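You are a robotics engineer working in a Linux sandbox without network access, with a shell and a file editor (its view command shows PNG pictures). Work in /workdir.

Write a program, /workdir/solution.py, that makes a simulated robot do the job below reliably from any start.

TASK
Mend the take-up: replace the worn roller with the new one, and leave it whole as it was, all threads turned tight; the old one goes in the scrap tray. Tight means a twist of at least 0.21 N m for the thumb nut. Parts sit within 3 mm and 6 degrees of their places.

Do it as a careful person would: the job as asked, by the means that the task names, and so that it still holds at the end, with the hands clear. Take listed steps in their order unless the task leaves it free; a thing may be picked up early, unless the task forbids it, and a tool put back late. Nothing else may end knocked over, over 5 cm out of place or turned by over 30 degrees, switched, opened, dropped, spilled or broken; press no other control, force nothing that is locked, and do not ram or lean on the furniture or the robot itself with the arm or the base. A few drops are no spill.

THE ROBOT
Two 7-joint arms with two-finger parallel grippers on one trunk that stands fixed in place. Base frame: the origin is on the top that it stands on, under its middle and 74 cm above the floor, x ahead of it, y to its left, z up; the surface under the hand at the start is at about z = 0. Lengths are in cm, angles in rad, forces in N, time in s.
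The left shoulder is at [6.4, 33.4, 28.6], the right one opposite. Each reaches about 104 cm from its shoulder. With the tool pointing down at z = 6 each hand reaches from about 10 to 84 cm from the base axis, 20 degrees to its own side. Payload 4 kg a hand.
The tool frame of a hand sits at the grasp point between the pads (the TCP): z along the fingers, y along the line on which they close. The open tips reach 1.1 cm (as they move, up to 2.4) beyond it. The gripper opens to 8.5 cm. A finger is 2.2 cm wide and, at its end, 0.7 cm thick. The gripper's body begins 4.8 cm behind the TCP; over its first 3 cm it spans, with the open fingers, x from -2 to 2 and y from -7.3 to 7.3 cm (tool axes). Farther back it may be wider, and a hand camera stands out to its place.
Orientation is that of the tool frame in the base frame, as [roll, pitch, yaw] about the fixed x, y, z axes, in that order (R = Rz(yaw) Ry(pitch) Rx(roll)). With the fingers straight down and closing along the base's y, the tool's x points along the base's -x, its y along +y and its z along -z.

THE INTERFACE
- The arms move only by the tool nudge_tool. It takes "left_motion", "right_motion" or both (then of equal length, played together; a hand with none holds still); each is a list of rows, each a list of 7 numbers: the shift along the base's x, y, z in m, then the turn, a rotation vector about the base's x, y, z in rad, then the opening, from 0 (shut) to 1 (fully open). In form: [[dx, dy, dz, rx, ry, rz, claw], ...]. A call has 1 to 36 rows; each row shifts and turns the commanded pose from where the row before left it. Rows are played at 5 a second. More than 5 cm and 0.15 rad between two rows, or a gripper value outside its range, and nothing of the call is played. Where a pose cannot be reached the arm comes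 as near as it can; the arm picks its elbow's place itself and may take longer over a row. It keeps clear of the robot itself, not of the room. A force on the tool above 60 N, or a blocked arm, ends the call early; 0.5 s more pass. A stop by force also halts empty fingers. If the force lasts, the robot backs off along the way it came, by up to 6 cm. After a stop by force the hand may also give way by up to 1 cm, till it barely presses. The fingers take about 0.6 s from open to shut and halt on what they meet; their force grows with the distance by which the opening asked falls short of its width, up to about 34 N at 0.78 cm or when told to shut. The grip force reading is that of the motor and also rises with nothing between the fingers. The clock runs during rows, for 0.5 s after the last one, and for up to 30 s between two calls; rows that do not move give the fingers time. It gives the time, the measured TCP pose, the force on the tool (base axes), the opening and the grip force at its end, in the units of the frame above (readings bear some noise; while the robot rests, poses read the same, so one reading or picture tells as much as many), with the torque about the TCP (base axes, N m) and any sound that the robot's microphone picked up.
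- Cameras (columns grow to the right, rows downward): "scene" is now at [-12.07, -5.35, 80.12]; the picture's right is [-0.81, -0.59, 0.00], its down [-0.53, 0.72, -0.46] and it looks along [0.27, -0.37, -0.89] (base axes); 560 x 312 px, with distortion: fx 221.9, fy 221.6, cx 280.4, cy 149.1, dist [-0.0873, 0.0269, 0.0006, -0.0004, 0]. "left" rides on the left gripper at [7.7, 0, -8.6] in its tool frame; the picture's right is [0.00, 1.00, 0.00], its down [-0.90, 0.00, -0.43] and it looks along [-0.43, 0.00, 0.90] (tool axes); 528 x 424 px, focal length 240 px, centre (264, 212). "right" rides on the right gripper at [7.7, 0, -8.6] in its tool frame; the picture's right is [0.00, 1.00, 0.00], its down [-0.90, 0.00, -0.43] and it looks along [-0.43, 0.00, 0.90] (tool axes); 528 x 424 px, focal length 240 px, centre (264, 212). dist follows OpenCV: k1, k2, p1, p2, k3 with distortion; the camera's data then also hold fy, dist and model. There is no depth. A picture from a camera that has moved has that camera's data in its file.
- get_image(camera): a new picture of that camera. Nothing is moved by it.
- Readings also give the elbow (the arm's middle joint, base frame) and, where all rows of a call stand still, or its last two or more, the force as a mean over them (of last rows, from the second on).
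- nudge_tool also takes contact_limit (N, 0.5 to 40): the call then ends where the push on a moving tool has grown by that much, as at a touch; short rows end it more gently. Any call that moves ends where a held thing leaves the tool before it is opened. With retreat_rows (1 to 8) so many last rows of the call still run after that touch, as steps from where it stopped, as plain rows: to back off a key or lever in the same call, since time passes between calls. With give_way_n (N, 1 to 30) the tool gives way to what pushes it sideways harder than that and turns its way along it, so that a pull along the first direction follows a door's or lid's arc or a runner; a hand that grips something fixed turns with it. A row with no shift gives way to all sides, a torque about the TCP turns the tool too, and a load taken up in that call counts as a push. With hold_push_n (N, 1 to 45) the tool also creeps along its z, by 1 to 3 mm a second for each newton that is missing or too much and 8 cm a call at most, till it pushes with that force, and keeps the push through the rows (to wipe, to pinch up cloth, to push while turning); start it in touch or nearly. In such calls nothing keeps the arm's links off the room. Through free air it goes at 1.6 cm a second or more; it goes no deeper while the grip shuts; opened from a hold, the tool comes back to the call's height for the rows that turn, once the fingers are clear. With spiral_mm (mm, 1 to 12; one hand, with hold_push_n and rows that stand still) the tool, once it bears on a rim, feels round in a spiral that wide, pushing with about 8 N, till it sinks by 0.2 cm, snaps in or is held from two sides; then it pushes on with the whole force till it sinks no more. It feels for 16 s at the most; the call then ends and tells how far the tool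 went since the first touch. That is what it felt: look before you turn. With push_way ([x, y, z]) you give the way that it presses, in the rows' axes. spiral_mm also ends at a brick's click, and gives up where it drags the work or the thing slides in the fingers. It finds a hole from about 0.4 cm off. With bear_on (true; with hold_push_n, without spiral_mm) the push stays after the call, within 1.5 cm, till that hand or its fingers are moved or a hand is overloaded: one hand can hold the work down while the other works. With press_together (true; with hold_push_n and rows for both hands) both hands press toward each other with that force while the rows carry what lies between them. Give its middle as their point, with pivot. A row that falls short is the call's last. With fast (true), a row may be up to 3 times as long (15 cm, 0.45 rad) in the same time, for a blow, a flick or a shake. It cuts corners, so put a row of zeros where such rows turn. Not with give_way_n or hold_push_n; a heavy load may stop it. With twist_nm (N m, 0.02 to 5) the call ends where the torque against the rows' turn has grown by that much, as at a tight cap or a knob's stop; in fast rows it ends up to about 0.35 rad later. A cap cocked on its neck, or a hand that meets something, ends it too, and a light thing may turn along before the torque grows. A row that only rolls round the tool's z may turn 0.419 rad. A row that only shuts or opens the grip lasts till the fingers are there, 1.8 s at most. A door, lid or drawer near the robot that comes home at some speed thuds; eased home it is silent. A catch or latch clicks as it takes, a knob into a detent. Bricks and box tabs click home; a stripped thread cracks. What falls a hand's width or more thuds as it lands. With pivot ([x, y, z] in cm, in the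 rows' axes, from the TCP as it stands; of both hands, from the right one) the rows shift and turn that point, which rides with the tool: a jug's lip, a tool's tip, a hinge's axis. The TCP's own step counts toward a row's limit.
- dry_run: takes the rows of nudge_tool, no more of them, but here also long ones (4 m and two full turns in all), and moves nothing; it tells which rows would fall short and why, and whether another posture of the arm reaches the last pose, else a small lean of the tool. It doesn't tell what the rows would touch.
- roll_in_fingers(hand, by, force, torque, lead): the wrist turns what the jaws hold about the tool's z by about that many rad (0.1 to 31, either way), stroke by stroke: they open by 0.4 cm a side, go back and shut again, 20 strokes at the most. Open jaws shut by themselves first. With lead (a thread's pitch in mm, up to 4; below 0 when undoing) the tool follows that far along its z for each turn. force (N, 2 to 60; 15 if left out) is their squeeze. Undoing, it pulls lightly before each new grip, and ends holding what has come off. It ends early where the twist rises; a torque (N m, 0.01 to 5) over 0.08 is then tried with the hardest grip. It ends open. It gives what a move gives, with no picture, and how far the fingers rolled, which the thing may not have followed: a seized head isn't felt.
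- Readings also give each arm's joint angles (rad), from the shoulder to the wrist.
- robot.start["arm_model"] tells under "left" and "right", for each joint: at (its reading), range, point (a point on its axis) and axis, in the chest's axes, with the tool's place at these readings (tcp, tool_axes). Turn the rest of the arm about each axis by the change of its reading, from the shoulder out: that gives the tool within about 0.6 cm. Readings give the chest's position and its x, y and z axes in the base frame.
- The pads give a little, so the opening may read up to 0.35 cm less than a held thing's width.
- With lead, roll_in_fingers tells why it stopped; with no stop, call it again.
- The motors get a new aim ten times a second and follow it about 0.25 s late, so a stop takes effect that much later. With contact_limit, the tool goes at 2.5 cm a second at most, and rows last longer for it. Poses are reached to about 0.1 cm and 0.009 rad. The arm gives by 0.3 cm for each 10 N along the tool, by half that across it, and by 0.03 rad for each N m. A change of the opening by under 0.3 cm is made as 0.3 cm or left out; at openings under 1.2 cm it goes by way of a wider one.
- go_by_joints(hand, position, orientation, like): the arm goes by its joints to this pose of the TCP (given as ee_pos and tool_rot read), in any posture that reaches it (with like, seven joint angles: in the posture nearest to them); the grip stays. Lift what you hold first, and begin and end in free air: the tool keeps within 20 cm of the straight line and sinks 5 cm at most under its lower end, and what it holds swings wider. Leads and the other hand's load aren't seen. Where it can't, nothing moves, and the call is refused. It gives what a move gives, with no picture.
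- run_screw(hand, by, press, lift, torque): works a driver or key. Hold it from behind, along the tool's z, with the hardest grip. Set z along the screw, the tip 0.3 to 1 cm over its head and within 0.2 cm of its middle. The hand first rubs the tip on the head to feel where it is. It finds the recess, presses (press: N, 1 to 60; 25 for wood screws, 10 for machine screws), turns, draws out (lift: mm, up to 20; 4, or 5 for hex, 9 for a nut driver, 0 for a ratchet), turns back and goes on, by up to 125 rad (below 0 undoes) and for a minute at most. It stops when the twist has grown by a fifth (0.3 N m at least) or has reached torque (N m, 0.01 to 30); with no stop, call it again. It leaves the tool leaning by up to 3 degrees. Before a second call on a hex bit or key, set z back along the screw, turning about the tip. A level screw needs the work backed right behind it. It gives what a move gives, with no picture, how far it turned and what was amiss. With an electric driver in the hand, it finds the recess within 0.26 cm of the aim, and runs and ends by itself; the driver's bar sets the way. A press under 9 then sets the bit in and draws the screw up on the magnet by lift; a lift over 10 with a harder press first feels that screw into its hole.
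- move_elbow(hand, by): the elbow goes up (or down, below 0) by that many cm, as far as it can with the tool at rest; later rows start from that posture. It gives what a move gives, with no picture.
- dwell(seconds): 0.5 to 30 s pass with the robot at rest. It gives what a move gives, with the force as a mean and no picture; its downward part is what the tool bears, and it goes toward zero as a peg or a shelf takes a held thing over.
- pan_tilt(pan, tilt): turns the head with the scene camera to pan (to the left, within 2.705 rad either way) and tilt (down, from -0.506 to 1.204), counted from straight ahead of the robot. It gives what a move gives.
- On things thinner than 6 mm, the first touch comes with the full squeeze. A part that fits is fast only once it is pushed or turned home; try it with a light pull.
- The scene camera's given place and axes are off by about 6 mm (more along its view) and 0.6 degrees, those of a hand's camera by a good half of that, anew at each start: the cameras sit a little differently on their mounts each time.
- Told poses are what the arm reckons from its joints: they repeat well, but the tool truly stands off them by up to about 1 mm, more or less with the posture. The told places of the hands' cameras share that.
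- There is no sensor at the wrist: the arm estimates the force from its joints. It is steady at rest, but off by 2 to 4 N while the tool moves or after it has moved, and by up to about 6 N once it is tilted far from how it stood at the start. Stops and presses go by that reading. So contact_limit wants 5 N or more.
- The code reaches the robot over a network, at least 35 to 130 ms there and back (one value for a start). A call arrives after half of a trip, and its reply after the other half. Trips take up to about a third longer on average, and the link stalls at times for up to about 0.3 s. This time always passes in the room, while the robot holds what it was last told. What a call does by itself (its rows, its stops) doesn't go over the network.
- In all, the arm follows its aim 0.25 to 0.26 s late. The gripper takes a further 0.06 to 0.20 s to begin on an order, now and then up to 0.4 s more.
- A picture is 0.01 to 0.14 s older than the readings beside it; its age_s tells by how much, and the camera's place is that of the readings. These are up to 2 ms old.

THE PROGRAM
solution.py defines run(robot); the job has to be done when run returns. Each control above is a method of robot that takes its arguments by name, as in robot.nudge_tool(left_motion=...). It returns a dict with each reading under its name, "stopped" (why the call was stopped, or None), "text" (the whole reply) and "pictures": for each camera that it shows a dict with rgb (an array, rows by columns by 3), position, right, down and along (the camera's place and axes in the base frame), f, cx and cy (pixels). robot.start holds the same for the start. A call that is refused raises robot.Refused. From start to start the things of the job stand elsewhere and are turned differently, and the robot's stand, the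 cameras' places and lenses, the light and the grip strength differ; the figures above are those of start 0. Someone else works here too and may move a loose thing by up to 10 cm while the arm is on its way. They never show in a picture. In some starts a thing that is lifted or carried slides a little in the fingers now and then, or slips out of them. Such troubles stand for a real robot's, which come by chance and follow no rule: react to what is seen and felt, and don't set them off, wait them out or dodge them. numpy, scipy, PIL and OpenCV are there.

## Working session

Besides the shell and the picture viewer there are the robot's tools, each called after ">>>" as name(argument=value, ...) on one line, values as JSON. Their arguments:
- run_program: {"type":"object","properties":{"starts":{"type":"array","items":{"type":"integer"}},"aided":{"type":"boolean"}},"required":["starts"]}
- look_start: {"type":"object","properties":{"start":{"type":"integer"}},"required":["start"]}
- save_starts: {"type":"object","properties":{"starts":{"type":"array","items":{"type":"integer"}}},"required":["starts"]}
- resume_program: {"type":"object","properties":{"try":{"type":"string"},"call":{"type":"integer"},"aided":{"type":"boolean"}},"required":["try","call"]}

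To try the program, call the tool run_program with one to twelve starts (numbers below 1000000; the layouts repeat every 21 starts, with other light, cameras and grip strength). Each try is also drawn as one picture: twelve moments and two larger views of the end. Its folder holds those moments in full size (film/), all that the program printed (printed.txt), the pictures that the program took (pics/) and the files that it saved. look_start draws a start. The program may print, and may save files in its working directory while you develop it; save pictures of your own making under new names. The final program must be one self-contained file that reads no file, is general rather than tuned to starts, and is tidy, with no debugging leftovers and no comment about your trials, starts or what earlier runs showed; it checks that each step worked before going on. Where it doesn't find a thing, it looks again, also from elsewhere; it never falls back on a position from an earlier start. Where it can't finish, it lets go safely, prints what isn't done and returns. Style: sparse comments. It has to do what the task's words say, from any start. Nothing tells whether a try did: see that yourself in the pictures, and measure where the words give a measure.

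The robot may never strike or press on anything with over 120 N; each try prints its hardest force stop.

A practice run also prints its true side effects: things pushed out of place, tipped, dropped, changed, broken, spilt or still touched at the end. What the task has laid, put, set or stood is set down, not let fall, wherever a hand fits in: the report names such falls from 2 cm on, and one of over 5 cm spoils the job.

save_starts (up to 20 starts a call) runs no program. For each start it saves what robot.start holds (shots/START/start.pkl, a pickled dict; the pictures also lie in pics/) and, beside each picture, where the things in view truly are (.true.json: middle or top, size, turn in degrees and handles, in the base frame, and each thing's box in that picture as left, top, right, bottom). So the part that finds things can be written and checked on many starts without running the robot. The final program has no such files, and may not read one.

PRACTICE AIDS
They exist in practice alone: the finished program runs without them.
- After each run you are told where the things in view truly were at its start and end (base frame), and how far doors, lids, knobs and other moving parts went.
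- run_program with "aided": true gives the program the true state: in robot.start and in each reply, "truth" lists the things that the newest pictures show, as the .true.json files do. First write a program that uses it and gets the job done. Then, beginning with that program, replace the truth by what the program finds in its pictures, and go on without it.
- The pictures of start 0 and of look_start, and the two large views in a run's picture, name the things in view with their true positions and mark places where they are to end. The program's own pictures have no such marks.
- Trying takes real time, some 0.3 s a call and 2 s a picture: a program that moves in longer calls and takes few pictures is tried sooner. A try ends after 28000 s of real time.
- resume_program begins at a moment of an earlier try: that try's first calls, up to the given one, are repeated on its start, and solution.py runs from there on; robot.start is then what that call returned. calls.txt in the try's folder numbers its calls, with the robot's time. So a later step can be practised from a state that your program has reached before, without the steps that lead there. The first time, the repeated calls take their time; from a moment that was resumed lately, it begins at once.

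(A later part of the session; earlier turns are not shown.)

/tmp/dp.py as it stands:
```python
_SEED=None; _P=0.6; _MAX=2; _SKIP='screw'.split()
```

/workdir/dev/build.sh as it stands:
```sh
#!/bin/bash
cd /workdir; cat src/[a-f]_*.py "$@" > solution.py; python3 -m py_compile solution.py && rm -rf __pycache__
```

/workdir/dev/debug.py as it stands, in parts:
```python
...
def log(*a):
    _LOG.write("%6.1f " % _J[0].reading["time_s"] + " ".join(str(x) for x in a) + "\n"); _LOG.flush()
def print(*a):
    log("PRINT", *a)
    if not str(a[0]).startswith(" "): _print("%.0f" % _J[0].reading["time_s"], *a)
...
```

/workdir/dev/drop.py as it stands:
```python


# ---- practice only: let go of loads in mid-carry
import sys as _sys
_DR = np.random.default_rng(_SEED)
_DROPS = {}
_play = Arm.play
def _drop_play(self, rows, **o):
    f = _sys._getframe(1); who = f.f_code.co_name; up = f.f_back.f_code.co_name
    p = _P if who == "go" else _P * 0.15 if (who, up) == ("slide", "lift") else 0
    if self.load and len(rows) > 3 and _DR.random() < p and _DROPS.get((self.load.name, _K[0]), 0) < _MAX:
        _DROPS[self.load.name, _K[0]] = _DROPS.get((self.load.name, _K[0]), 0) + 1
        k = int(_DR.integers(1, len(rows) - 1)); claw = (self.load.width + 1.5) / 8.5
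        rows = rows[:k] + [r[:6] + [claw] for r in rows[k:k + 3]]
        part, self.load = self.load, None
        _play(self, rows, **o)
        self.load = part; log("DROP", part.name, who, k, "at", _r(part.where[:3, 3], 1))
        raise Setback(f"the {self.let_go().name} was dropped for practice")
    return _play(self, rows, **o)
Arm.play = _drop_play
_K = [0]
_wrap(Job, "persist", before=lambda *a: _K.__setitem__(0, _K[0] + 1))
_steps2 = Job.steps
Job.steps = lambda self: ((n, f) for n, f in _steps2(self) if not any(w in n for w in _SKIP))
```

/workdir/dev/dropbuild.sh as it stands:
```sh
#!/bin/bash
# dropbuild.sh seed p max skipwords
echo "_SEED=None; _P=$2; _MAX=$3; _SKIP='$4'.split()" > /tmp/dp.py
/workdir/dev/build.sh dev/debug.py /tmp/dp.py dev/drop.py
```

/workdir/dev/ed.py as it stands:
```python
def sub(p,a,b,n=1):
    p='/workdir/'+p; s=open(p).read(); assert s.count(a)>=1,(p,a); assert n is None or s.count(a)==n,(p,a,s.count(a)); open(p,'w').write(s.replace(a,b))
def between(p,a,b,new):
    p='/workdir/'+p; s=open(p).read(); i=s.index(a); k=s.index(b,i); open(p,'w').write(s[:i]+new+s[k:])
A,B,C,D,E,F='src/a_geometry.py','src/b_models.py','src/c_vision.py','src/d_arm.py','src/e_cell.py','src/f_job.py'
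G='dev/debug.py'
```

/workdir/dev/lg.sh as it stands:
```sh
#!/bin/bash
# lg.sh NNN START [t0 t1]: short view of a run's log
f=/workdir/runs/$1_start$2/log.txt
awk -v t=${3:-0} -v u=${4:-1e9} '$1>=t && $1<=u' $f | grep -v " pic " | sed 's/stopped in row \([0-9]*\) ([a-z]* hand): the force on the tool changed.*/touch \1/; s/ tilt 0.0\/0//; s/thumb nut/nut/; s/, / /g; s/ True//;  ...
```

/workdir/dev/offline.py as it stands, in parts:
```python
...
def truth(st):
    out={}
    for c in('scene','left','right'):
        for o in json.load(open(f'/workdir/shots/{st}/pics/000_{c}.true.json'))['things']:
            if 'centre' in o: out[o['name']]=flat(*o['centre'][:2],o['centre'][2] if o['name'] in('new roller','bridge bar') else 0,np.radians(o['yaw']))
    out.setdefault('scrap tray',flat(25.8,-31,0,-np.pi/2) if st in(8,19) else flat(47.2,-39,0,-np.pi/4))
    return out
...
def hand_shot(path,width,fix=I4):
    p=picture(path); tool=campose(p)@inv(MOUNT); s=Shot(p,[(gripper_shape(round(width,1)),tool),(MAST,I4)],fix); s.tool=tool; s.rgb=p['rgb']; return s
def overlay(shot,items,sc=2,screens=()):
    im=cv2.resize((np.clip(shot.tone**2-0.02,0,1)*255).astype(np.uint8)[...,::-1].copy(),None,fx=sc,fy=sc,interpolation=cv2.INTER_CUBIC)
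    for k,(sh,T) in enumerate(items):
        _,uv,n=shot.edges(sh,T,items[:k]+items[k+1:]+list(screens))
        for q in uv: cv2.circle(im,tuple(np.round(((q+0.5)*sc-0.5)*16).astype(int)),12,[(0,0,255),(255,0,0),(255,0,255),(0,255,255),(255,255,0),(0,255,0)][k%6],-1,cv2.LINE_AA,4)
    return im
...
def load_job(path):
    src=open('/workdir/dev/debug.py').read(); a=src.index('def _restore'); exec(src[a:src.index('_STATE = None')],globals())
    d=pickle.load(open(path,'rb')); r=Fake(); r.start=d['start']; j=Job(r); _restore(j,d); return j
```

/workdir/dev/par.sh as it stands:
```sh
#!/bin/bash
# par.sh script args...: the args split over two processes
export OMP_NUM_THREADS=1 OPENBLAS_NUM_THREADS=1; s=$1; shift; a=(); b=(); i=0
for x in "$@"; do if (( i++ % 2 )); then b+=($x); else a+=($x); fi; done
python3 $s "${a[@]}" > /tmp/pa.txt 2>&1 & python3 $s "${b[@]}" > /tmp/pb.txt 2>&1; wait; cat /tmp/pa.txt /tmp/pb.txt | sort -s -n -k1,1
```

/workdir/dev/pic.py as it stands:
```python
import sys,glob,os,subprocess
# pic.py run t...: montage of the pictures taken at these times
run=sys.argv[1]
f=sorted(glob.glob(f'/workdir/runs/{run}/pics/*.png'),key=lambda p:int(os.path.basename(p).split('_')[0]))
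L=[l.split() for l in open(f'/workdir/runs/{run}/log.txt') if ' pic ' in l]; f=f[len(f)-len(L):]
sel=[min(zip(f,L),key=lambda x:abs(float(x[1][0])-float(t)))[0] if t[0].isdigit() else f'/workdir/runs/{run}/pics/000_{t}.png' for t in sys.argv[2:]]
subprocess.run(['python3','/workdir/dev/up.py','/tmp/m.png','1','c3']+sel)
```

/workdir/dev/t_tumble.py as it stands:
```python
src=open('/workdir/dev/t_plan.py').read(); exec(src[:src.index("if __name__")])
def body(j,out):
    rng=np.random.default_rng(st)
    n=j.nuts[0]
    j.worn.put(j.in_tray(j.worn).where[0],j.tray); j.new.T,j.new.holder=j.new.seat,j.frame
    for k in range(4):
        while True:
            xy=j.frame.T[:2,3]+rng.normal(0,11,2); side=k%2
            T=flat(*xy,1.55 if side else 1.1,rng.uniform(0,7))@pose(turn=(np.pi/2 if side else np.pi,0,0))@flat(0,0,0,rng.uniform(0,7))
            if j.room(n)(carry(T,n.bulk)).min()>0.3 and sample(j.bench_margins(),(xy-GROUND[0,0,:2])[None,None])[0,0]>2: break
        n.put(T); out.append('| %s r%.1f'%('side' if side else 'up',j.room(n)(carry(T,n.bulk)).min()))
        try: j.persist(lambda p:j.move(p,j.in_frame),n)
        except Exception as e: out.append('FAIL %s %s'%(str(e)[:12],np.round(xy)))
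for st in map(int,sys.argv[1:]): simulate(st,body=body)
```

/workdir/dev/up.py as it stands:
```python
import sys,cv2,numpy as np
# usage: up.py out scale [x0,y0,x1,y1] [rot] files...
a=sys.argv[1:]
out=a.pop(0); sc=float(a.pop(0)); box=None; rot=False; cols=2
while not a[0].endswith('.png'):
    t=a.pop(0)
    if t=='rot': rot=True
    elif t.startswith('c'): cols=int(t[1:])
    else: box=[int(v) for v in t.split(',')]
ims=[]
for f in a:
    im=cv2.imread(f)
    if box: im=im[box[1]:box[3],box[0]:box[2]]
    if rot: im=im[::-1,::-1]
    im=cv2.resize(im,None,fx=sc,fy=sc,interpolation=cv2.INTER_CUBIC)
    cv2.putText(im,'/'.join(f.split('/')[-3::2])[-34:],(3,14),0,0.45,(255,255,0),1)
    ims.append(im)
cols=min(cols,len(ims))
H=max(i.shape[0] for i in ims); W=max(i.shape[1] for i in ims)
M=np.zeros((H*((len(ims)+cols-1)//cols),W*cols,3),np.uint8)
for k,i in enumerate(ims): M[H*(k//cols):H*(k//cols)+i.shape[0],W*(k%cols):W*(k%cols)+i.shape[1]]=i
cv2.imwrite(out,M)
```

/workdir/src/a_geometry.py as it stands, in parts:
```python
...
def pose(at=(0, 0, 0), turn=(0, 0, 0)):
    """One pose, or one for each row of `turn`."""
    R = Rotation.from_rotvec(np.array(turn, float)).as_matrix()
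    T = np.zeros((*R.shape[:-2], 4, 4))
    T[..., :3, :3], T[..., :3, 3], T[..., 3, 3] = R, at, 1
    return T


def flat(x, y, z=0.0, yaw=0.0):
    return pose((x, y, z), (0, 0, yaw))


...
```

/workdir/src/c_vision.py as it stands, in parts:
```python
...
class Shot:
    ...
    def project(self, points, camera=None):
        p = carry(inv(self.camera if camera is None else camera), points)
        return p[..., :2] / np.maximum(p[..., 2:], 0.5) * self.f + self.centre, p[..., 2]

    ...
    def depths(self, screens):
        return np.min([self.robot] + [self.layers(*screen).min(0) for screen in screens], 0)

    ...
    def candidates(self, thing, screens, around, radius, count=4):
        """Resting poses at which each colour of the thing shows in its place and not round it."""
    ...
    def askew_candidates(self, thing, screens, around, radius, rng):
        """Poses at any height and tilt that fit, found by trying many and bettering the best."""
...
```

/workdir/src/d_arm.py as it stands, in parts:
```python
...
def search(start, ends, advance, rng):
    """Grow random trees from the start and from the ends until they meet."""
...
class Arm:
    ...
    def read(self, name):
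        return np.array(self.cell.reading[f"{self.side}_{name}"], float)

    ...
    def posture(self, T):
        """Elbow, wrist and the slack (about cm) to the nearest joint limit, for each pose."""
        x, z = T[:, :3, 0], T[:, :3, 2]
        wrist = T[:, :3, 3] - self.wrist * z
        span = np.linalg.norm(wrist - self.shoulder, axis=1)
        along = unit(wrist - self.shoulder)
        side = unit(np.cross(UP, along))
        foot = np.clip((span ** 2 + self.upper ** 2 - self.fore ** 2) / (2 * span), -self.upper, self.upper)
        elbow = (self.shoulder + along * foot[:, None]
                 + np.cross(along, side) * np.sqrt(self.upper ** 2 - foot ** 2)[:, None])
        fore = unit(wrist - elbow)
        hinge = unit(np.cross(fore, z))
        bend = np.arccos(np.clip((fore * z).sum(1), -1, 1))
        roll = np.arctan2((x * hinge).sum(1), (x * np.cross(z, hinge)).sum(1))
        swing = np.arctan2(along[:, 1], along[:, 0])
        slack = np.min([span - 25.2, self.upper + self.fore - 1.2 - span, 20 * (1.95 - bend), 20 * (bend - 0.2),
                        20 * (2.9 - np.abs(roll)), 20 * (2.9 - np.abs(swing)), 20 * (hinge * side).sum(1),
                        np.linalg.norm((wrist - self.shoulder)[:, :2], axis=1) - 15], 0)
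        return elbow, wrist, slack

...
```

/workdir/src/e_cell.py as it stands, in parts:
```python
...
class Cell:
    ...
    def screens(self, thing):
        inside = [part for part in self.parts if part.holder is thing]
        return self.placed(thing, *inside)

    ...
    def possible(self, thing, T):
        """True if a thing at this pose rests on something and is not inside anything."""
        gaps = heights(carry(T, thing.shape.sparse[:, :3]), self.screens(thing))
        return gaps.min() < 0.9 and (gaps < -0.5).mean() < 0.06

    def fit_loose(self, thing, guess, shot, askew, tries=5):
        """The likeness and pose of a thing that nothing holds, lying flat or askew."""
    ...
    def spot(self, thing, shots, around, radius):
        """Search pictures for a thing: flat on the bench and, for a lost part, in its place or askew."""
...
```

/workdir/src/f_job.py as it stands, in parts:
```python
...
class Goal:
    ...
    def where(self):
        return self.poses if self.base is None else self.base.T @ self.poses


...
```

```bash
cd /workdir; python3 - <<'P'
exec(open('dev/ed.py').read())
sub(D,'''        swing = np.arctan2(along[:, 1], along[:, 0])
''','''        swing = np.arctan2(along[:, 1], along[:, 0]) * np.sign(self.shoulder[1])
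''')
sub(D,'''                        20 * (2.9 - np.abs(roll)), 20 * (2.9 - np.abs(swing)), 20 * (hinge * side).sum(1),
                        np.linalg.norm((wrist - self.shoulder)[:, :2], axis=1) - 15], 0)
''','''                        20 * (2.9 - np.abs(roll)), 20 * (2.9 - swing), 40 * (swing + 1.95),
                        20 * (hinge * side).sum(1), np.linalg.norm((wrist - self.shoulder)[:, :2], axis=1) - 15], 0)
''')
P
dev/par.sh dev/t_tumble.py 0 4; dev/par.sh dev/t_plan.py $(seq 0 20)
```

```text
0 | up r11.7 firL35/55 dragR17 firL35/41 firR55/35 firL0/0 | side r1.9 dragL34 dragR0 firR37/55 firL0/0 | up r1.8 firL35/55 firR23/0 firL35/55 firL0/0 | side r0.7 firL35/55 firL20/20 38s
4 | up r5.8 firL0/0 firR35/55 firR35/35 firR45/45 firR0/0 firL0/0 | side r5.7 dragL17 firL11/0 firL45/45 firL0/0 | up r0.5 FAIL no arm can t [  6. -24.] | side r5.2 firR42/55 firL20/20 42s
0 BBBBB 157 firL0/0 67 secL0/0 briL0/0 steL0/0 worL0/0 worR0/0 newR0/0 newL0/0 steL0/0 briL0/0 secL0/0 -67 firL0/0 -157 21s
1 BBBBB 157 firL0/0 67 secL0/0 briL0/0 steL8/8 worL0/0 worR0/0 newL14/14 steL8/8 briL0/0 secL0/0 -67 firL0/0 -157 13s
2 BBBBB 67 firL0/0 157 secL0/0 briL0/0 steL0/0 worL0/0 worR0/0 newR25/25 newL0/0 steL0/0 briL0/0 secL0/0 -157 firL0/0 -112 27s
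3 BBBBB 157 firL0/0 157 secL0/0 briL0/0 steL0/0 worL0/0 worR0/0 newR0/0 newL0/0 steL0/0 briL0/0 secL0/0 -157 firL0/0 -157 23s
4 BBBBB 157 firL0/0 157 secL0/0 briL0/0 steL0/0 worL0/0 worR0/0 newR0/0 newL0/0 steL0/0 briL0/0 secL0/0 -157 firL0/0 -157 21s
5 BBBBB 157 firL0/0 67 secL0/0 briL0/0 steL0/0 worL0/0 worR0/0 newR0/0 newL0/0 steL0/0 briL0/0 secL0/0 -67 firL0/0 -157 21s
6 BBBBB 157 firL0/0 67 secL0/0 briL0/0 steL0/0 worL0/0 worR0/0 newL14/14 steL0/0 briL0/0 secL0/0 -67 firL0/0 -157 19s
7 BBBBB 157 firL0/0 67 secL0/0 briL0/0 steL0/0 worL0/0 worR0/0 newL24/24 steL0/0 briL0/0 secL0/0 -67 firL0/0 -157 22s
8 BBBBB 157 firR0/0 157 secR0/0 briR0/0 steR8/8 worR12/12 newL0/0 newR12/12 steR8/8 briR0/0 secR0/0 -157 firR0/0 -157 19s
9 BBBBB 157 firL0/0 157 secL0/0 briL0/0 steL0/0 worL0/0 worR0/0 newR0/0 newL0/0 steL0/0 briL0/0 secL0/0 -157 firL0/0 -157 25s
10 BBBBB 157 firL0/0 67 secL0/0 briL0/0 steL0/0 worL0/0 worR0/0 newL0/0 steL0/0 briL0/0 secL0/0 -67 firL0/0 -157 18s
11 BBBBB 157 firL0/0 157 secL0/0 briL0/0 steL0/0 worL0/0 worR0/0 newL24/24 steL0/0 briL0/0 secL0/0 -157 firL0/0 -157 23s
12 BBBBB 157 firL0/0 157 secL0/0 briL0/0 steL0/0 worL0/0 worR0/0 newR8/8 newL0/0 steL0/0 briL0/0 secL0/0 -157 firL0/0 -157 17s
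13 BBBBB 157 firL0/0 157 secL0/0 briL12/12 steL0/0 worL0/0 worR0/0 newL24/24 steL0/0 briL12/12 secL0/0 -157 firL0/0 -157 14s
14 BBBBB 157 firL0/0 157 secL0/0 briL0/0 steL8/8 worL14/14 worR0/0 newR0/0 newL14/14 steL8/8 briL0/0 secL0/0 -157 firL0/0 -157 15s
15 BBBBB 157 firL0/0 67 secL0/0 briL0/0 steL0/0 worL0/0 worR0/0 newR8/8 newL0/0 steL0/0 briL0/0 secL0/0 -67 firL0/0 -157 24s
16 BBBBB 157 firL0/0 157 secL0/0 briL0/0 steL8/8 worL0/0 worR0/0 newR8/8 newL0/0 steL8/8 briL0/0 secL0/0 -157 firL0/0 -157 16s
17 BBBBB 157 firL0/0 67 secL0/0 briL0/0 steL0/0 worL0/0 worR0/0 newR16/16 newL0/0 steL0/0 briL0/0 secL0/0 -67 firL0/0 -157 24s
18 BBBBB 157 firL0/0 157 secL0/0 briL0/0 steL0/0 worL0/0 worR0/0 newL12/12 steL0/0 briL0/0 secL0/0 -157 firL0/0 -157 21s
19 BBBBB 67 firR0/0 157 secR0/0 briR0/0 steR0/0 worR12/12 newR14/14 steR0/0 briR0/0 secR0/0 -157 firR0/0 -67 14s
20 BBBBB 157 firL0/0 157 secL0/0 briL0/0 steL0/0 worL0/0 worR0/0 newL14/14 steL0/0 briL0/0 secL0/0 -157 firL0/0 -157 17s
```

```bash
cd /workdir; dev/dropbuild.sh 1 0.6 1 "out put"
```

```text
(no output)
```

>>> run_program(starts=[2,3,5], aided=true)

```text
start 2: the program ran to its end; ended at 715 s after 349 calls; force stops 0; side effects: none; picture: runs/030_start2/film.png
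truly, at the start (base frame, cm): take-up frame middle [14.4, -8.2, 6.5], turned -74.0 degrees; new roller middle [2.3, -46.4, 2.1], turned -102.0 degrees; steel roller middle [14.4, -8.2, 7.9], turned -74.0 degrees; bridge bar middle [14.4, -8.2, 10.7], turned -74.0 degrees; thumb nut middle [12.3, -1.0, 12.4], turned -74.0 degrees; thumb nut middle [16.5, -15.4, 12.4], turned -74.0 degrees; worn roller middle [14.4, -8.2, 3.7], turned -74.0 degrees; scrap tray top [25.8, -51.0, 0.4], turned -90.0 degrees; take-up leaflet middle [49.6, -18.9, 13.3], turned -84.0 degrees; scrap tray middle [25.8, -51.0, 1.4], turned -90.0 degrees
truly, at the end (base frame, cm): take-up frame middle [14.4, -8.2, 6.5], turned -73.0 degrees; new roller middle [2.3, -46.4, 2.1], turned -102.0 degrees; steel roller middle [14.4, -8.2, 7.9], turned -73.0 degrees; bridge bar middle [14.4, -8.2, 10.7], turned -73.0 degrees; thumb nut middle [12.2, -1.0, 12.4], turned -44.0 degrees; thumb nut middle [16.6, -15.4, 12.4], turned -60.0 degrees; worn roller middle [14.4, -8.2, 3.7], turned -73.0 degrees; scrap tray top [25.8, -51.0, 0.4], turned -90.0 degrees; take-up leaflet middle [49.6, -18.9, 13.3], turned -84.0 degrees
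186 Trying again: the first thumb nut was dropped for practice.
340 Trying again: the second thumb nut was dropped for practice.
554 Trying again: the first thumb nut was dropped for practice.
711 The take-up is mended.

start 3: the program ran to its end; ended at 380 s after 159 calls; force stops 0; side effects: none; picture: runs/030_start3/film.png
truly, at the start (base frame, cm): take-up frame middle [12.5, -17.0, 6.5], turned -17.0 degrees; new roller middle [25.0, -54.7, 2.1], turned -37.0 degrees; steel roller middle [12.5, -17.0, 7.9], turned -17.0 degrees; bridge bar middle [12.5, -17.0, 10.7], turned -17.0 degrees; thumb nut middle [5.3, -14.7, 12.4], turned -17.0 degrees; thumb nut middle [19.7, -19.2, 12.4], turned -17.0 degrees; worn roller middle [12.5, -17.0, 3.7], turned -17.0 degrees; scrap tray top [47.2, -39.0, 0.4], turned -45.0 degrees; take-up leaflet middle [48.5, -5.9, 13.3], turned -50.0 degrees; scrap tray middle [47.2, -39.0, 1.4], turned -45.0 degrees
truly, at the end (base frame, cm): take-up frame middle [12.5, -17.0, 6.5], turned -17.0 degrees; new roller middle [25.0, -54.7, 2.1], turned -37.0 degrees; steel roller middle [12.5, -17.0, 7.9], turned -17.0 degrees; bridge bar middle [12.5, -17.0, 10.7], turned -17.0 degrees; thumb nut middle [-11.5, -22.9, 1.1], turned 43.0 degrees; thumb nut middle [30.1, -24.2, 1.1], turned -42.0 degrees; worn roller middle [12.5, -17.0, 3.7], turned -17.0 degrees; scrap tray top [47.2, -39.0, 0.4], turned -45.0 degrees; take-up leaflet middle [48.5, -5.9, 13.3], turned -50.0 degrees
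333 Trying again: the second thumb nut was dropped for practice.
369 Stopped: no arm can take the second thumb nut where it has to go. Not done: screw the second thumb nut on tight; screw the first thumb nut on tight.

start 5: the program ran to its end; ended at 692 s after 333 calls; force stops 0; side effects: none; picture: runs/030_start5/film.png
truly, at the start (base frame, cm): take-up frame middle [14.5, -19.7, 6.5], turned -65.0 degrees; new roller middle [31.3, -46.5, 2.1], turned -20.0 degrees; steel roller middle [14.5, -19.7, 7.9], turned -65.0 degrees; bridge bar middle [14.5, -19.7, 10.7], turned -65.0 degrees; thumb nut middle [11.4, -12.9, 12.4], turned -65.0 degrees; thumb nut middle [17.6, -26.5, 12.4], turned -65.0 degrees; worn roller middle [14.5, -19.7, 3.7], turned -65.0 degrees; scrap tray top [47.2, -39.0, 0.4], turned -45.0 degrees; take-up leaflet middle [48.0, -5.5, 13.3], turned -39.0 degrees; scrap tray middle [47.2, -39.0, 1.4], turned -45.0 degrees
truly, at the end (base frame, cm): take-up frame middle [14.6, -19.7, 6.5], turned -66.0 degrees; new roller middle [31.3, -46.5, 2.1], turned -20.0 degrees; steel roller middle [14.6, -19.7, 7.9], turned -66.0 degrees; bridge bar middle [14.6, -19.7, 10.7], turned -66.0 degrees; thumb nut middle [11.5, -12.9, 12.4], turned 79.0 degrees; thumb nut middle [17.7, 41.4, 1.6], turned 35.0 degrees; worn roller middle [14.6, -19.7, 3.7], turned -66.0 degrees; scrap tray top [47.2, -39.0, 0.4], turned -45.0 degrees; take-up leaflet middle [48.0, -5.5, 13.3], turned -39.0 degrees; scrap tray middle [47.2, -39.0, 1.4], turned -45.0 degrees
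219 Trying again: the first thumb nut was dropped for practice.
407 Trying again: the second thumb nut was dropped for practice.
608 Trying again: the first thumb nut was dropped for practice.
647 Trying again: the first thumb nut is stuck.
676 Trying again: the first thumb nut is stuck.
680 Stopped: no arm can take the first thumb nut where it has to go. Not done: screw the first thumb nut on tight.
```

```bash
cd /workdir; dev/lg.sh 030 3 325 380; echo; dev/lg.sh 030 5 595 700; echo; dev/lg.sh 030 2 | grep -E "DROP|spot|PLAN|DRAG"; dev/lg.sh 030 5 0 595 | grep -E "DROP|spot|PLAN|DRAG"
```

```text
 331.2  lift 3.18 37.7
 332.9 DROP second nut go 2 at [-4.1 -18.0 16.9]
 332.9 TROUBLE call 135 the second nut was dropped for practice
 332.9 PRINT Trying again: the second nut was dropped for practice.
 337.0  spot second nut False L0.31   
 345.7  spot second nut False L0.60   
 353.8  spot second nut False L0.48   
 369.1  spot second nut L0.56 at [1.5 -3.8 1.1] err [12.97 19.07 0.0] yaw -17.5 tilt 0.0/180  
 369.1 TROUBLE call 155 no arm can take the second nut where it has to go
 369.1 PRINT Stopped: no arm can take the second nut where it has to go. Not done: screw the second thumb nut on tight; screw the first thumb nut on tight.

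 596.4  track first nut L0.90 at [27.9 -22.1 1.1] err [0.12 0.07 0.0] yaw 0.3 
 604.0  lift 3.2 29.7
 607.8 DROP first nut go 13 at [17.7 -26.5 15.5]
 607.8 TROUBLE call 286 the first nut was dropped for practice
 607.8 PRINT Trying again: the first nut was dropped for practice.
 607.8 call 287  ['heard: thud']
 611.8  spot first nut False L0.50   
 621.7  spot first nut L0.83 at [11.6 -12.8 12.8] err [0.13 0.12 0.38] yaw -0.1 tilt 1.8/0 ASKEW 
 621.7 PLAN call 295 first nut left tilt 2.0 to [17.7 -26.5 13.3] take-up 
 635.0  track first nut L0.85 at [11.5 -12.9 12.7] err [-0.04 0.04 0.27] yaw -0.3 tilt 1.7/0 
 640.5  track first nut L0.86 at [11.5 -12.9 12.5] err [-0.02 0.04 0.14] yaw 0.1 tilt 2.4/0 
 644.5 call 307 touch 4
 646.8  lift False 3.2 29.7
 646.8 TROUBLE call 308 the first nut is stuck
 646.8 PRINT Trying again: the first nut is stuck.
 651.0  spot first nut L0.83 at [11.5 -12.9 12.6] err [-0.02 0.04 0.23] yaw 0.1 tilt 2.6/0 ASKEW 
 651.0 PLAN call 312 first nut left tilt 3.0 to [17.7 -26.5 13.3] take-up 
 664.0  track first nut L0.85 at [11.6 -12.8 12.6] err [0.11 0.15 0.23] yaw 0.1 tilt 2.0/0 
 669.4  track first nut L0.83 at [11.6 -12.7 12.5] err [0.09 0.15 0.15] yaw -0.1 tilt 1.0/0 
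 673.9 call 324 touch 3
 676.0  lift False 3.2 29.4
 676.0 TROUBLE call 325 the first nut is stuck
 676.0 PRINT Trying again: the first nut is stuck.
 680.2  spot first nut L0.59 at [3.8 -2.2 1.1] err [-7.69 10.66 -11.3] yaw -11.0  
 680.2 TROUBLE call 329 no arm can take the first nut where it has to go
 680.2 PRINT Stopped: no arm can take the first nut where it has to go. Not done: screw the first thumb nut on tight.

   0.0  spot leaflet L0.97 at [49.6 -18.4 -0.0] err [-0.01 0.5 -0.0] yaw 0.0  
   0.0  spot take-up L0.81 at [14.2 -7.8 -0.0] err [-0.2 0.37 -0.0] yaw 0.3  
   0.0  spot scrap tray L0.95 at [26.6 -50.5 -0.0] err [0.83 0.47 -0.0] yaw -0.1  
   0.0  spot new roller L0.85 at [2.1 -45.6 2.1] err [-0.16 0.76 0.01] yaw 0.3  
  35.8  spot take-up L0.84 at [14.9 -8.3 -0.0] err [0.46 -0.12 -0.0] yaw 0.1  
  40.8  spot take-up L0.69 at [14.7 -7.7 -0.0] err [0.29 0.5 -0.0] yaw -0.0  
  46.0  spot take-up L0.83 at [14.4 -8.0 -0.0] err [0.02 0.21 -0.0] yaw 0.2  
  50.9  spot take-up L0.81 at [14.3 -8.3 -0.0] err [-0.07 -0.1 -0.0] yaw 0.1  
  57.4  spot scrap tray L0.82 at [26.2 -50.6 -0.0] err [0.36 0.41 -0.0] yaw -0.6  
 186.0 DROP first nut go 6 at [22.0 -24.0 11.5]
 190.2  spot first nut L0.90 at [22.7 -24.1 1.1] err [0.16 0.05 0.0] yaw 2.6  
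 323.2 PLAN call 128 second nut left tilt 0.0 to [12.5 -1.0 13.3] take-up 
 339.5 DROP second nut slide 1 at [3.9 -14.0 3.6]
 343.3  spot second nut L0.89 at [4.0 -15.2 1.1] err [0.14 -0.01 0.0] yaw -0.3  
 343.3 PLAN call 144 second nut left tilt 0.0 to [12.5 -1.0 13.3] take-up 
 534.6 PLAN call 257 first nut left tilt 0.0 to [16.6 -15.4 13.3] take-up 
 554.0 DROP first nut slide 2 at [22.7 -24.2 3.5]
 557.9  spot first nut L0.89 at [22.8 -24.2 1.1] err [0.15 0.04 0.0] yaw 1.6  
 557.9 PLAN call 273 first nut left tilt 0.0 to [16.6 -15.4 13.3] take-up 
   0.0  spot leaflet L0.99 at [48.6 -5.6 -0.0] err [0.56 -0.12 -0.0] yaw -0.1  
   0.0  spot take-up L0.76 at [14.9 -20.3 -0.0] err [0.42 -0.6 -0.0] yaw -0.2  
   0.0  spot scrap tray L0.89 at [47.7 -39.4 -0.0] err [0.52 -0.37 -0.0] yaw 0.1  
   0.0  spot new roller L0.88 at [31.9 -46.7 2.1] err [0.56 -0.23 0.01] yaw -0.2  
  36.4  spot take-up L0.84 at [14.1 -19.5 -0.0] err [-0.4 0.21 -0.0] yaw -0.2  
  41.5  spot take-up L0.90 at [14.2 -20.0 -0.0] err [-0.31 -0.29 -0.0] yaw -0.1  
  46.5  spot take-up L0.91 at [14.8 -20.1 -0.0] err [0.26 -0.42 -0.0] yaw -0.1  
  54.1  spot take-up L0.86 at [15.1 -19.7 -0.0] err [0.6 -0.02 -0.0] yaw -0.1  
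  61.2  spot scrap tray L0.99 at [47.3 -39.0 -0.0] err [0.1 0.04 -0.0] yaw 0.0  
 218.7 DROP first nut slide 5 at [17.7 -26.5 14.1]
 223.1  spot first nut L0.00 at [17.7 -26.5 13.3] err [0.09 -0.03 0.1] yaw -7.4  take-up
 390.4 PLAN call 178 second nut left tilt 0.0 to [11.5 -12.9 13.3] take-up 
 407.4 DROP second nut slide 2 at [-0.1 -16.0 3.6]
 411.4  spot second nut L0.84 at [-0.4 -17.1 1.3] err [0.15 0.08 -0.09] yaw -1.0 tilt 47.2/49 ASKEW 
 411.4 PLAN call 194 second nut left tilt 2.0 to [11.5 -12.9 13.3] take-up 
 587.3 PLAN call 272 first nut left tilt 0.0 to [17.7 -26.5 13.3] take-up 
```

```bash
cd /workdir; python3 dev/pic.py 030_start3 337 345.7 353.8 369.1; dev/lg.sh 030 5 411 450; grep -h "slipped" runs/0*/log.txt | grep PRINT
```

```text
 411.4  spot second nut L0.84 at [-0.4 -17.1 1.3] err [0.15 0.08 -0.09] yaw -1.0 tilt 47.2/49 ASKEW 
 411.4 PLAN call 194 second nut left tilt 2.0 to [11.5 -12.9 13.3] take-up 
 422.9  track second nut L0.84 at [-0.4 -17.2 1.6] err [0.12 -0.02 0.2] yaw 0.0 tilt 45.5/49 
 427.2  track second nut L0.83 at [-0.4 -17.3 1.7] err [0.12 -0.07 0.28] yaw 0.0 tilt 47.6/49 
 434.8  lift 3.2 30.2
 441.3  track second nut L0.93 at [11.4 -12.9 15.6] err [0.01 -0.01 0.28] yaw 0.0 tilt 1.3/2 rel [-0.16 -0.02 1.69]
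 441.3  track take-up L0.88 at [14.6 -19.7 -0.0] err [0.13 -0.0 -0.0] yaw -0.2 
 444.1  track second nut L0.88 at [11.5 -13.0 14.5] err [-0.03 0.04 0.27] yaw 0.3 tilt 1.3/2 rel [-0.17 -0.02 1.72]
 444.1  track take-up L0.88 at [14.6 -19.7 -0.0] err [0.13 0.01 -0.0] yaw -0.2 
 370.2 PRINT Trying again: the bridge bar slipped out of the fingers.
 607.2 PRINT Trying again: the bridge bar slipped out of the fingers.
 413.6 PRINT Trying again: the steel roller slipped out of the fingers.
 467.2 PRINT Trying again: the bridge bar slipped out of the fingers.
 627.0 PRINT Trying again: the worn roller slipped out of the fingers.
```

View /tmp/m.png

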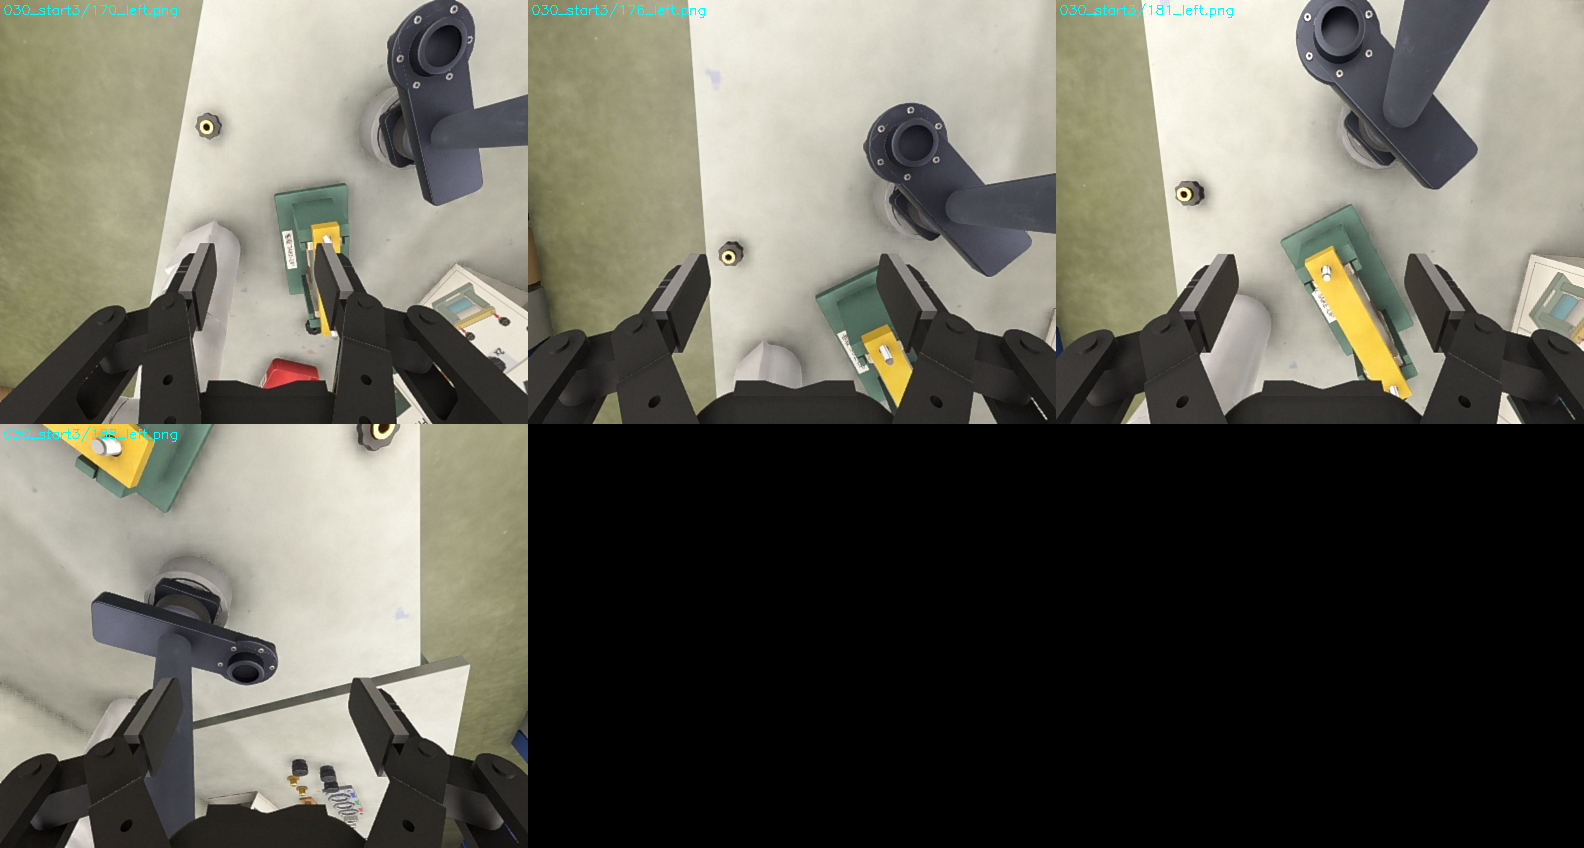

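```bash
cd /workdir; cat dev/x7.py | head -30; cat dev/x10.py; ls runs/030_start3/*.pkl
```

```text
exec(open('/workdir/dev/offline.py').read())
def pics(run):
    f=sorted(glob.glob(f'/workdir/runs/{run}/pics/*.png'),key=lambda p:int(os.path.basename(p).split('_')[0]))[3:]
    L=[l.split() for l in open(f'/workdir/runs/{run}/log.txt') if ' pic ' in l]
    return {l[0]:p for p,l in zip(f,L)}
if __name__=='__main__':
    ims=[]
    for run,t,rel in[('028_start14','300.9',(0.14,-0.02,1.9)),('028_start7','432.7',(0.1,0,2.35)),('028_start8','602.6',(0.08,-0.07,1.75)),('028_start1','670.1',(0,-0.04,1.72))]:
        j=load_job(f'/workdir/runs/{run}/state3.pkl'); p=pics(run)[t]
        im=cv2.imread(p)[200:330,200:335]; im=np.uint8(255*(im/255.)**0.5); ims.append(cv2.resize(im,None,fx=3,fy=3,interpolation=cv2.INTER_CUBIC))
    cv2.imwrite('/tmp/m.png',np.hstack(ims))
__name__='x'
exec(open('/workdir/dev/x7.py').read())
ims=[]
for run,state,t,name,around,w in(('028_start14',4,'417.8','steel',(-6,-22,14),0),('028_start14',4,'433.7','steel',(-6,-22,14),8.5),('028_start7',3,'471.2','bar',(16.8,-19,16),5.2),('028_start7',3,'480.8','bar',(16.8,-19,16),8.5),('028_start1',3,'374.1','bar',(26,-27,6),5.2),('028_start7',5,'631.0','worn',(36,-47,6),6)):
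    j=load_job(f'/workdir/runs/{run}/state{state}.pkl'); p=pics(run)[t]; part=getattr(j,name); part.put(flat(*around))
    s=hand_shot(p,w or 6,j.arms['right' in p].camera_fix); t0=time.time()
    c=s.askew_candidates(part,j.screens(part),np.array(around),30,j.rng); t1=time.time()
    r=[j.fit_loose(part,part.upright(g),s,1,1) for g in c]
    print(run,t,'%.1fs %.1fs'%(t1-t0,time.time()-t1),[round(float(x[0]),2) for x in r],best(*r)[1][:3,3].round(1),best(*r)[1][2,:3].round(2))
    t0=time.time(); print('   ',j.spot(part,[s],np.array(around),30),part.T[:3,3].round(1),part.askew,'%.1fs'%(time.time()-t0))
    ims.append(overlay(s,[(part.shape,part.T)],1))
cv2.imwrite('/tmp/m.png',np.vstack([np.hstack(ims[:3]),np.hstack(ims[3:])]))
runs/030_start3/state0.pkl
runs/030_start3/state1.pkl
runs/030_start3/state2.pkl
runs/030_start3/state9.pkl
runs/030_start3/trouble135.pkl
runs/030_start3/trouble155.pkl
```

```bash
cd /workdir; cat > dev/t_spot.py <<'P'
exec(open('/workdir/dev/offline.py').read())
import re
def cases(run):
    f=sorted(glob.glob(f'/workdir/runs/{run}/pics/*.png'),key=lambda p:int(os.path.basename(p).split('_')[0]))
    lines=open(f'/workdir/runs/{run}/log.txt').read().split('\n'); L=[i for i,l in enumerate(lines) if ' pic ' in l]; f=f[len(f)-len(L):]
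    TR=[json.loads(l) for l in open(f'/workdir/runs/{run}/truth.jsonl')]
    for i,l in enumerate(lines):
        m=re.search(r'TROUBLE call (\d+) the (.*) (was dropped|slipped)',l)
        if not m: continue
        end=next((k for k in range(i+1,len(lines)) if 'PLAN' in lines[k] or 'TROUBLE' in lines[k] or 'STEP' in lines[k] or 'NUT' in lines[k] or 'DRAG' in lines[k]),len(lines))
        yield m[1],m[2],[(lines[k].split()[0],p,t) for k,p,t in zip(L,f,TR) if i<k<end]
def shot_of(j,p,t):
    side='right' in p; s=hand_shot(p,t['widths'][side],j.arms[side].camera_fix)
    s.robot=cv2.erode(s.depths(j.fixtures),np.ones((3,3))); return s
if __name__=='__main__':
  for run in sys.argv[1:]:
    for call,name,pp in cases(run):
        for tm,p,t in pp:
            if 'scene' in p: continue
            j=load_job(f'/workdir/runs/{run}/trouble{call}.pkl'); part=next(x for x in j.parts if x.name==name); around=part.where[:3,3]
            tr=[o for o in t['truth'] if 'centre' in o and o['name'] in name and min([np.linalg.norm(x.where[:3,3]-o['centre']) for x in j.nuts if x is not part])>1]
            s=shot_of(j,p,t); Ls=[0]; fl=j.fit_loose
            def fl2(*a):
                r=fl(*a); Ls.append(r[0]); return r
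            j.fit_loose=fl2; t0=time.time(); r=j.spot(part,[s],around,30)
            print(run,tm,name,'| true',[(o['centre'],o.get('tilt')) for o in tr],'|',r,'L%.2f'%max(Ls),(np.round(part.where[:3,3]-tr[0]['centre'],1) if tr else part.where[:3,3].round(1),round(np.degrees(np.arccos(min(1,part.where[2,2]))))) if r else '','%.0fs'%(time.time()-t0),flush=True)
P
dev/par.sh dev/t_spot.py 030_start3 030_start5 029_start2 029_start3 029_start5 030_start2 | sort -s -k1,1 | sed 's/thumb //; s/array//'
```

```text
                                                                                                                                                                                  ~~~~~^^^^^^^^^^^^^^^^^^^^^^^^^^^^^^^^^^^^^^^^^^^^^^^
    print(run,tm,name,'| true',[(o['centre'],o.get('tilt')) for o in tr],'|',r,'L%.2f'%max(Ls),(np.round(part.where[:3,3]-tr[0]['centre'],1) if tr else part.where[:3,3].round(1),round(np.degrees(np.arccos(min(1,part.where[2,2]))))) if r else '','%.0fs'%(time.time()-t0),flush=True)
  File "/workdir/dev/t_spot.py", line 26, in <module>
  print(run,tm,name,'| true',[(o['centre'],o.get('tilt')) for o in tr],'|',r,'L%.2f'%max(Ls),(np.round(part.where[:3,3]-tr[0]['centre'],1) if tr else part.where[:3,3].round(1),round(np.degrees(np.arccos(min(1,part.where[2,2]))))) if r else '','%.0fs'%(time.time()-t0),flush=True)
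/workdir/dev/t_spot.py:26: RuntimeWarning: invalid value encountered in arccos
029_start2 194.2 first nut | true [([19.8, -23.1, 1.6], 90)] | True L0.80 (([ 0.1,  0. , -0.1]), 90) 4s
029_start3 183.3 first nut | true [([25.4, -19.4, 1.1], 180)] | True L0.85 (([-0.1,  0.1,  0. ]), 180) 4s
030_start2 190.2 first nut | true [([22.5, -24.1, 1.1], 0)] | True L0.90 (([0.2, 0. , 0. ]), 0) 0s
030_start2 343.3 second nut | true [([3.9, -15.2, 1.1], 0)] | True L0.89 (([ 0.1, -0. ,  0. ]), 0) 0s
030_start2 557.9 first nut | true [([22.6, -24.2, 1.1], 0)] | True L0.89 (([0.2, 0. , 0. ]), 0) 0s
030_start3 337.0 second nut | true [([-11.5, -22.9, 1.1], 180)] | True L0.79 (([15.9,  7.8, 10. ]), 48) 4s
030_start3 345.7 second nut | true [([-11.5, -22.9, 1.1], 180)] | False L0.60  4s
030_start3 353.8 second nut | true [([-11.5, -22.9, 1.1], 180)] | False L0.48  4s
030_start3 369.1 second nut | true [([-11.5, -22.9, 1.1], 180)] | True L0.52 (([12.5, 18.6,  0. ]), 0) 4s
030_start5 223.1 first nut | true [([17.6, -26.5, 13.2], 0)] | True L0.00 (([ 0.1, -0. ,  0.1]), 0) 0s
030_start5 229.9 first nut | true [([17.6, -26.5, 13.2], 0)] | True L0.00 (([ 0.1, -0. ,  0.1]), 0) 0s
030_start5 234.3 first nut | true [([17.6, -26.5, 13.2], 0)] | True L0.00 (([ 0.1, -0. ,  0.1]), 0) 0s
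030_start5 411.4 second nut | true [([-0.5, -17.2, 1.4], 49)] | True L0.84 (([ 0.2,  0.1, -0.2]), 47) 4s
030_start5 611.8 first nut | true [([17.7, 41.4, 1.6], 90)] | True L0.83 (([ -6. , -54.3,  11. ]), 1) 5s
030_start5 621.7 first nut | true [([17.7, 41.4, 1.6], 90)] | True L0.56 (([-13.9, -43.8,  -0.5]), 0) 4s
Traceback (most recent call last):
ValueError: cannot convert float NaN to integer
```

```bash
cd /workdir; cat > /tmp/d2.py <<'P'
__name__='x'
exec(open('/workdir/dev/t_spot.py').read())
ims=[]
for run in ['030_start3']:
  for call,name,pp in cases(run):
    for tm,p,t in pp[:3]:
        j=load_job(f'/workdir/runs/{run}/trouble{call}.pkl'); part=next(x for x in j.parts if x.name==name); around=part.where[:3,3]
        s=shot_of(j,p,t); T=flat(-11.5,-22.9,1.1)@pose(turn=(np.pi,0,0))
        L,T2=j.fit_loose(part,T,s,False); print(tm,L,T2[:3,3].round(2),j.possible(part,T2))
        print('  cand',[(round(float(a),2),b[:2,3].round(1).tolist()) for a,b in s.candidates(part,j.screens(part),around,30)])
        c=s.askew_candidates(part,j.screens(part),around,30,j.rng); print('  askew',[(b[:3,3].round(0).tolist(),round(float(b[2,2]),1)) for b in c[:6]])
        uv=s.project(T2[None,:3,3])[0][0].astype(int); im=overlay(s,[(part.shape,T2)],6); ims.append(im[max(uv[1]*6-150,0):][:300,uv[0]*6-150:uv[0]*6+150])
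        for c in ('dark','yellow'): ims.append(cv2.cvtColor(cv2.resize(np.uint8(127*(s.signs[c]+1)),(374,300)),cv2.COLOR_GRAY2BGR))
cv2.imwrite('/tmp/m.png',np.vstack([np.hstack(ims[i:i+3]) for i in (0,3,6)]))
P
OMP_NUM_THREADS=1 python3 /tmp/d2.py
```

```text
337.0 0.38251351209650514 [-11.59 -22.69   1.1 ] True
  cand [(0.38, [5.5, -16.1]), (0.37, [6.5, -12.6]), (0.35, [13.5, -0.3]), (0.35, [17.4, 1.8])]
  askew [([3.0, -15.0, 13.0], 0.5), ([30.0, -25.0, 2.0], -0.8), ([4.0, -14.0, 12.0], 0.5), ([4.0, -15.0, 11.0], 0.4), ([4.0, -15.0, 11.0], 0.5), ([3.0, -14.0, 12.0], -0.5)]
345.7 0.7008369534850045 [-11.69 -22.86   1.1 ] True
  cand [(0.49, [-11.7, -21.7]), (0.37, [5.5, -16.4]), (0.37, [-12.4, -1.4]), (0.37, [-12.4, 8.8])]
  askew [([-12.0, -22.0, 2.0], 0.9), ([-12.0, -22.0, 1.0], 0.9), ([-12.0, -22.0, 2.0], 1.0), ([-12.0, -22.0, 1.0], 0.9), ([-12.0, -22.0, 1.0], 0.9), ([-12.0, -22.0, 2.0], 0.9)]
353.8 0.5755107163225422 [-11.71 -22.72   1.1 ] True
  cand [(0.5, [-11.0, -21.7]), (0.38, [6.2, -13.3]), (0.38, [14.9, -7.7]), (0.36, [-2.2, -24.5])]
  askew [([6.0, -14.0, 16.0], -0.1), ([11.0, -15.0, 13.0], 0.1), ([14.0, -15.0, 12.0], -0.1), ([6.0, -15.0, 14.0], 0.3), ([5.0, -14.0, 15.0], 0.1), ([4.0, -13.0, 15.0], 0.1)]
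```

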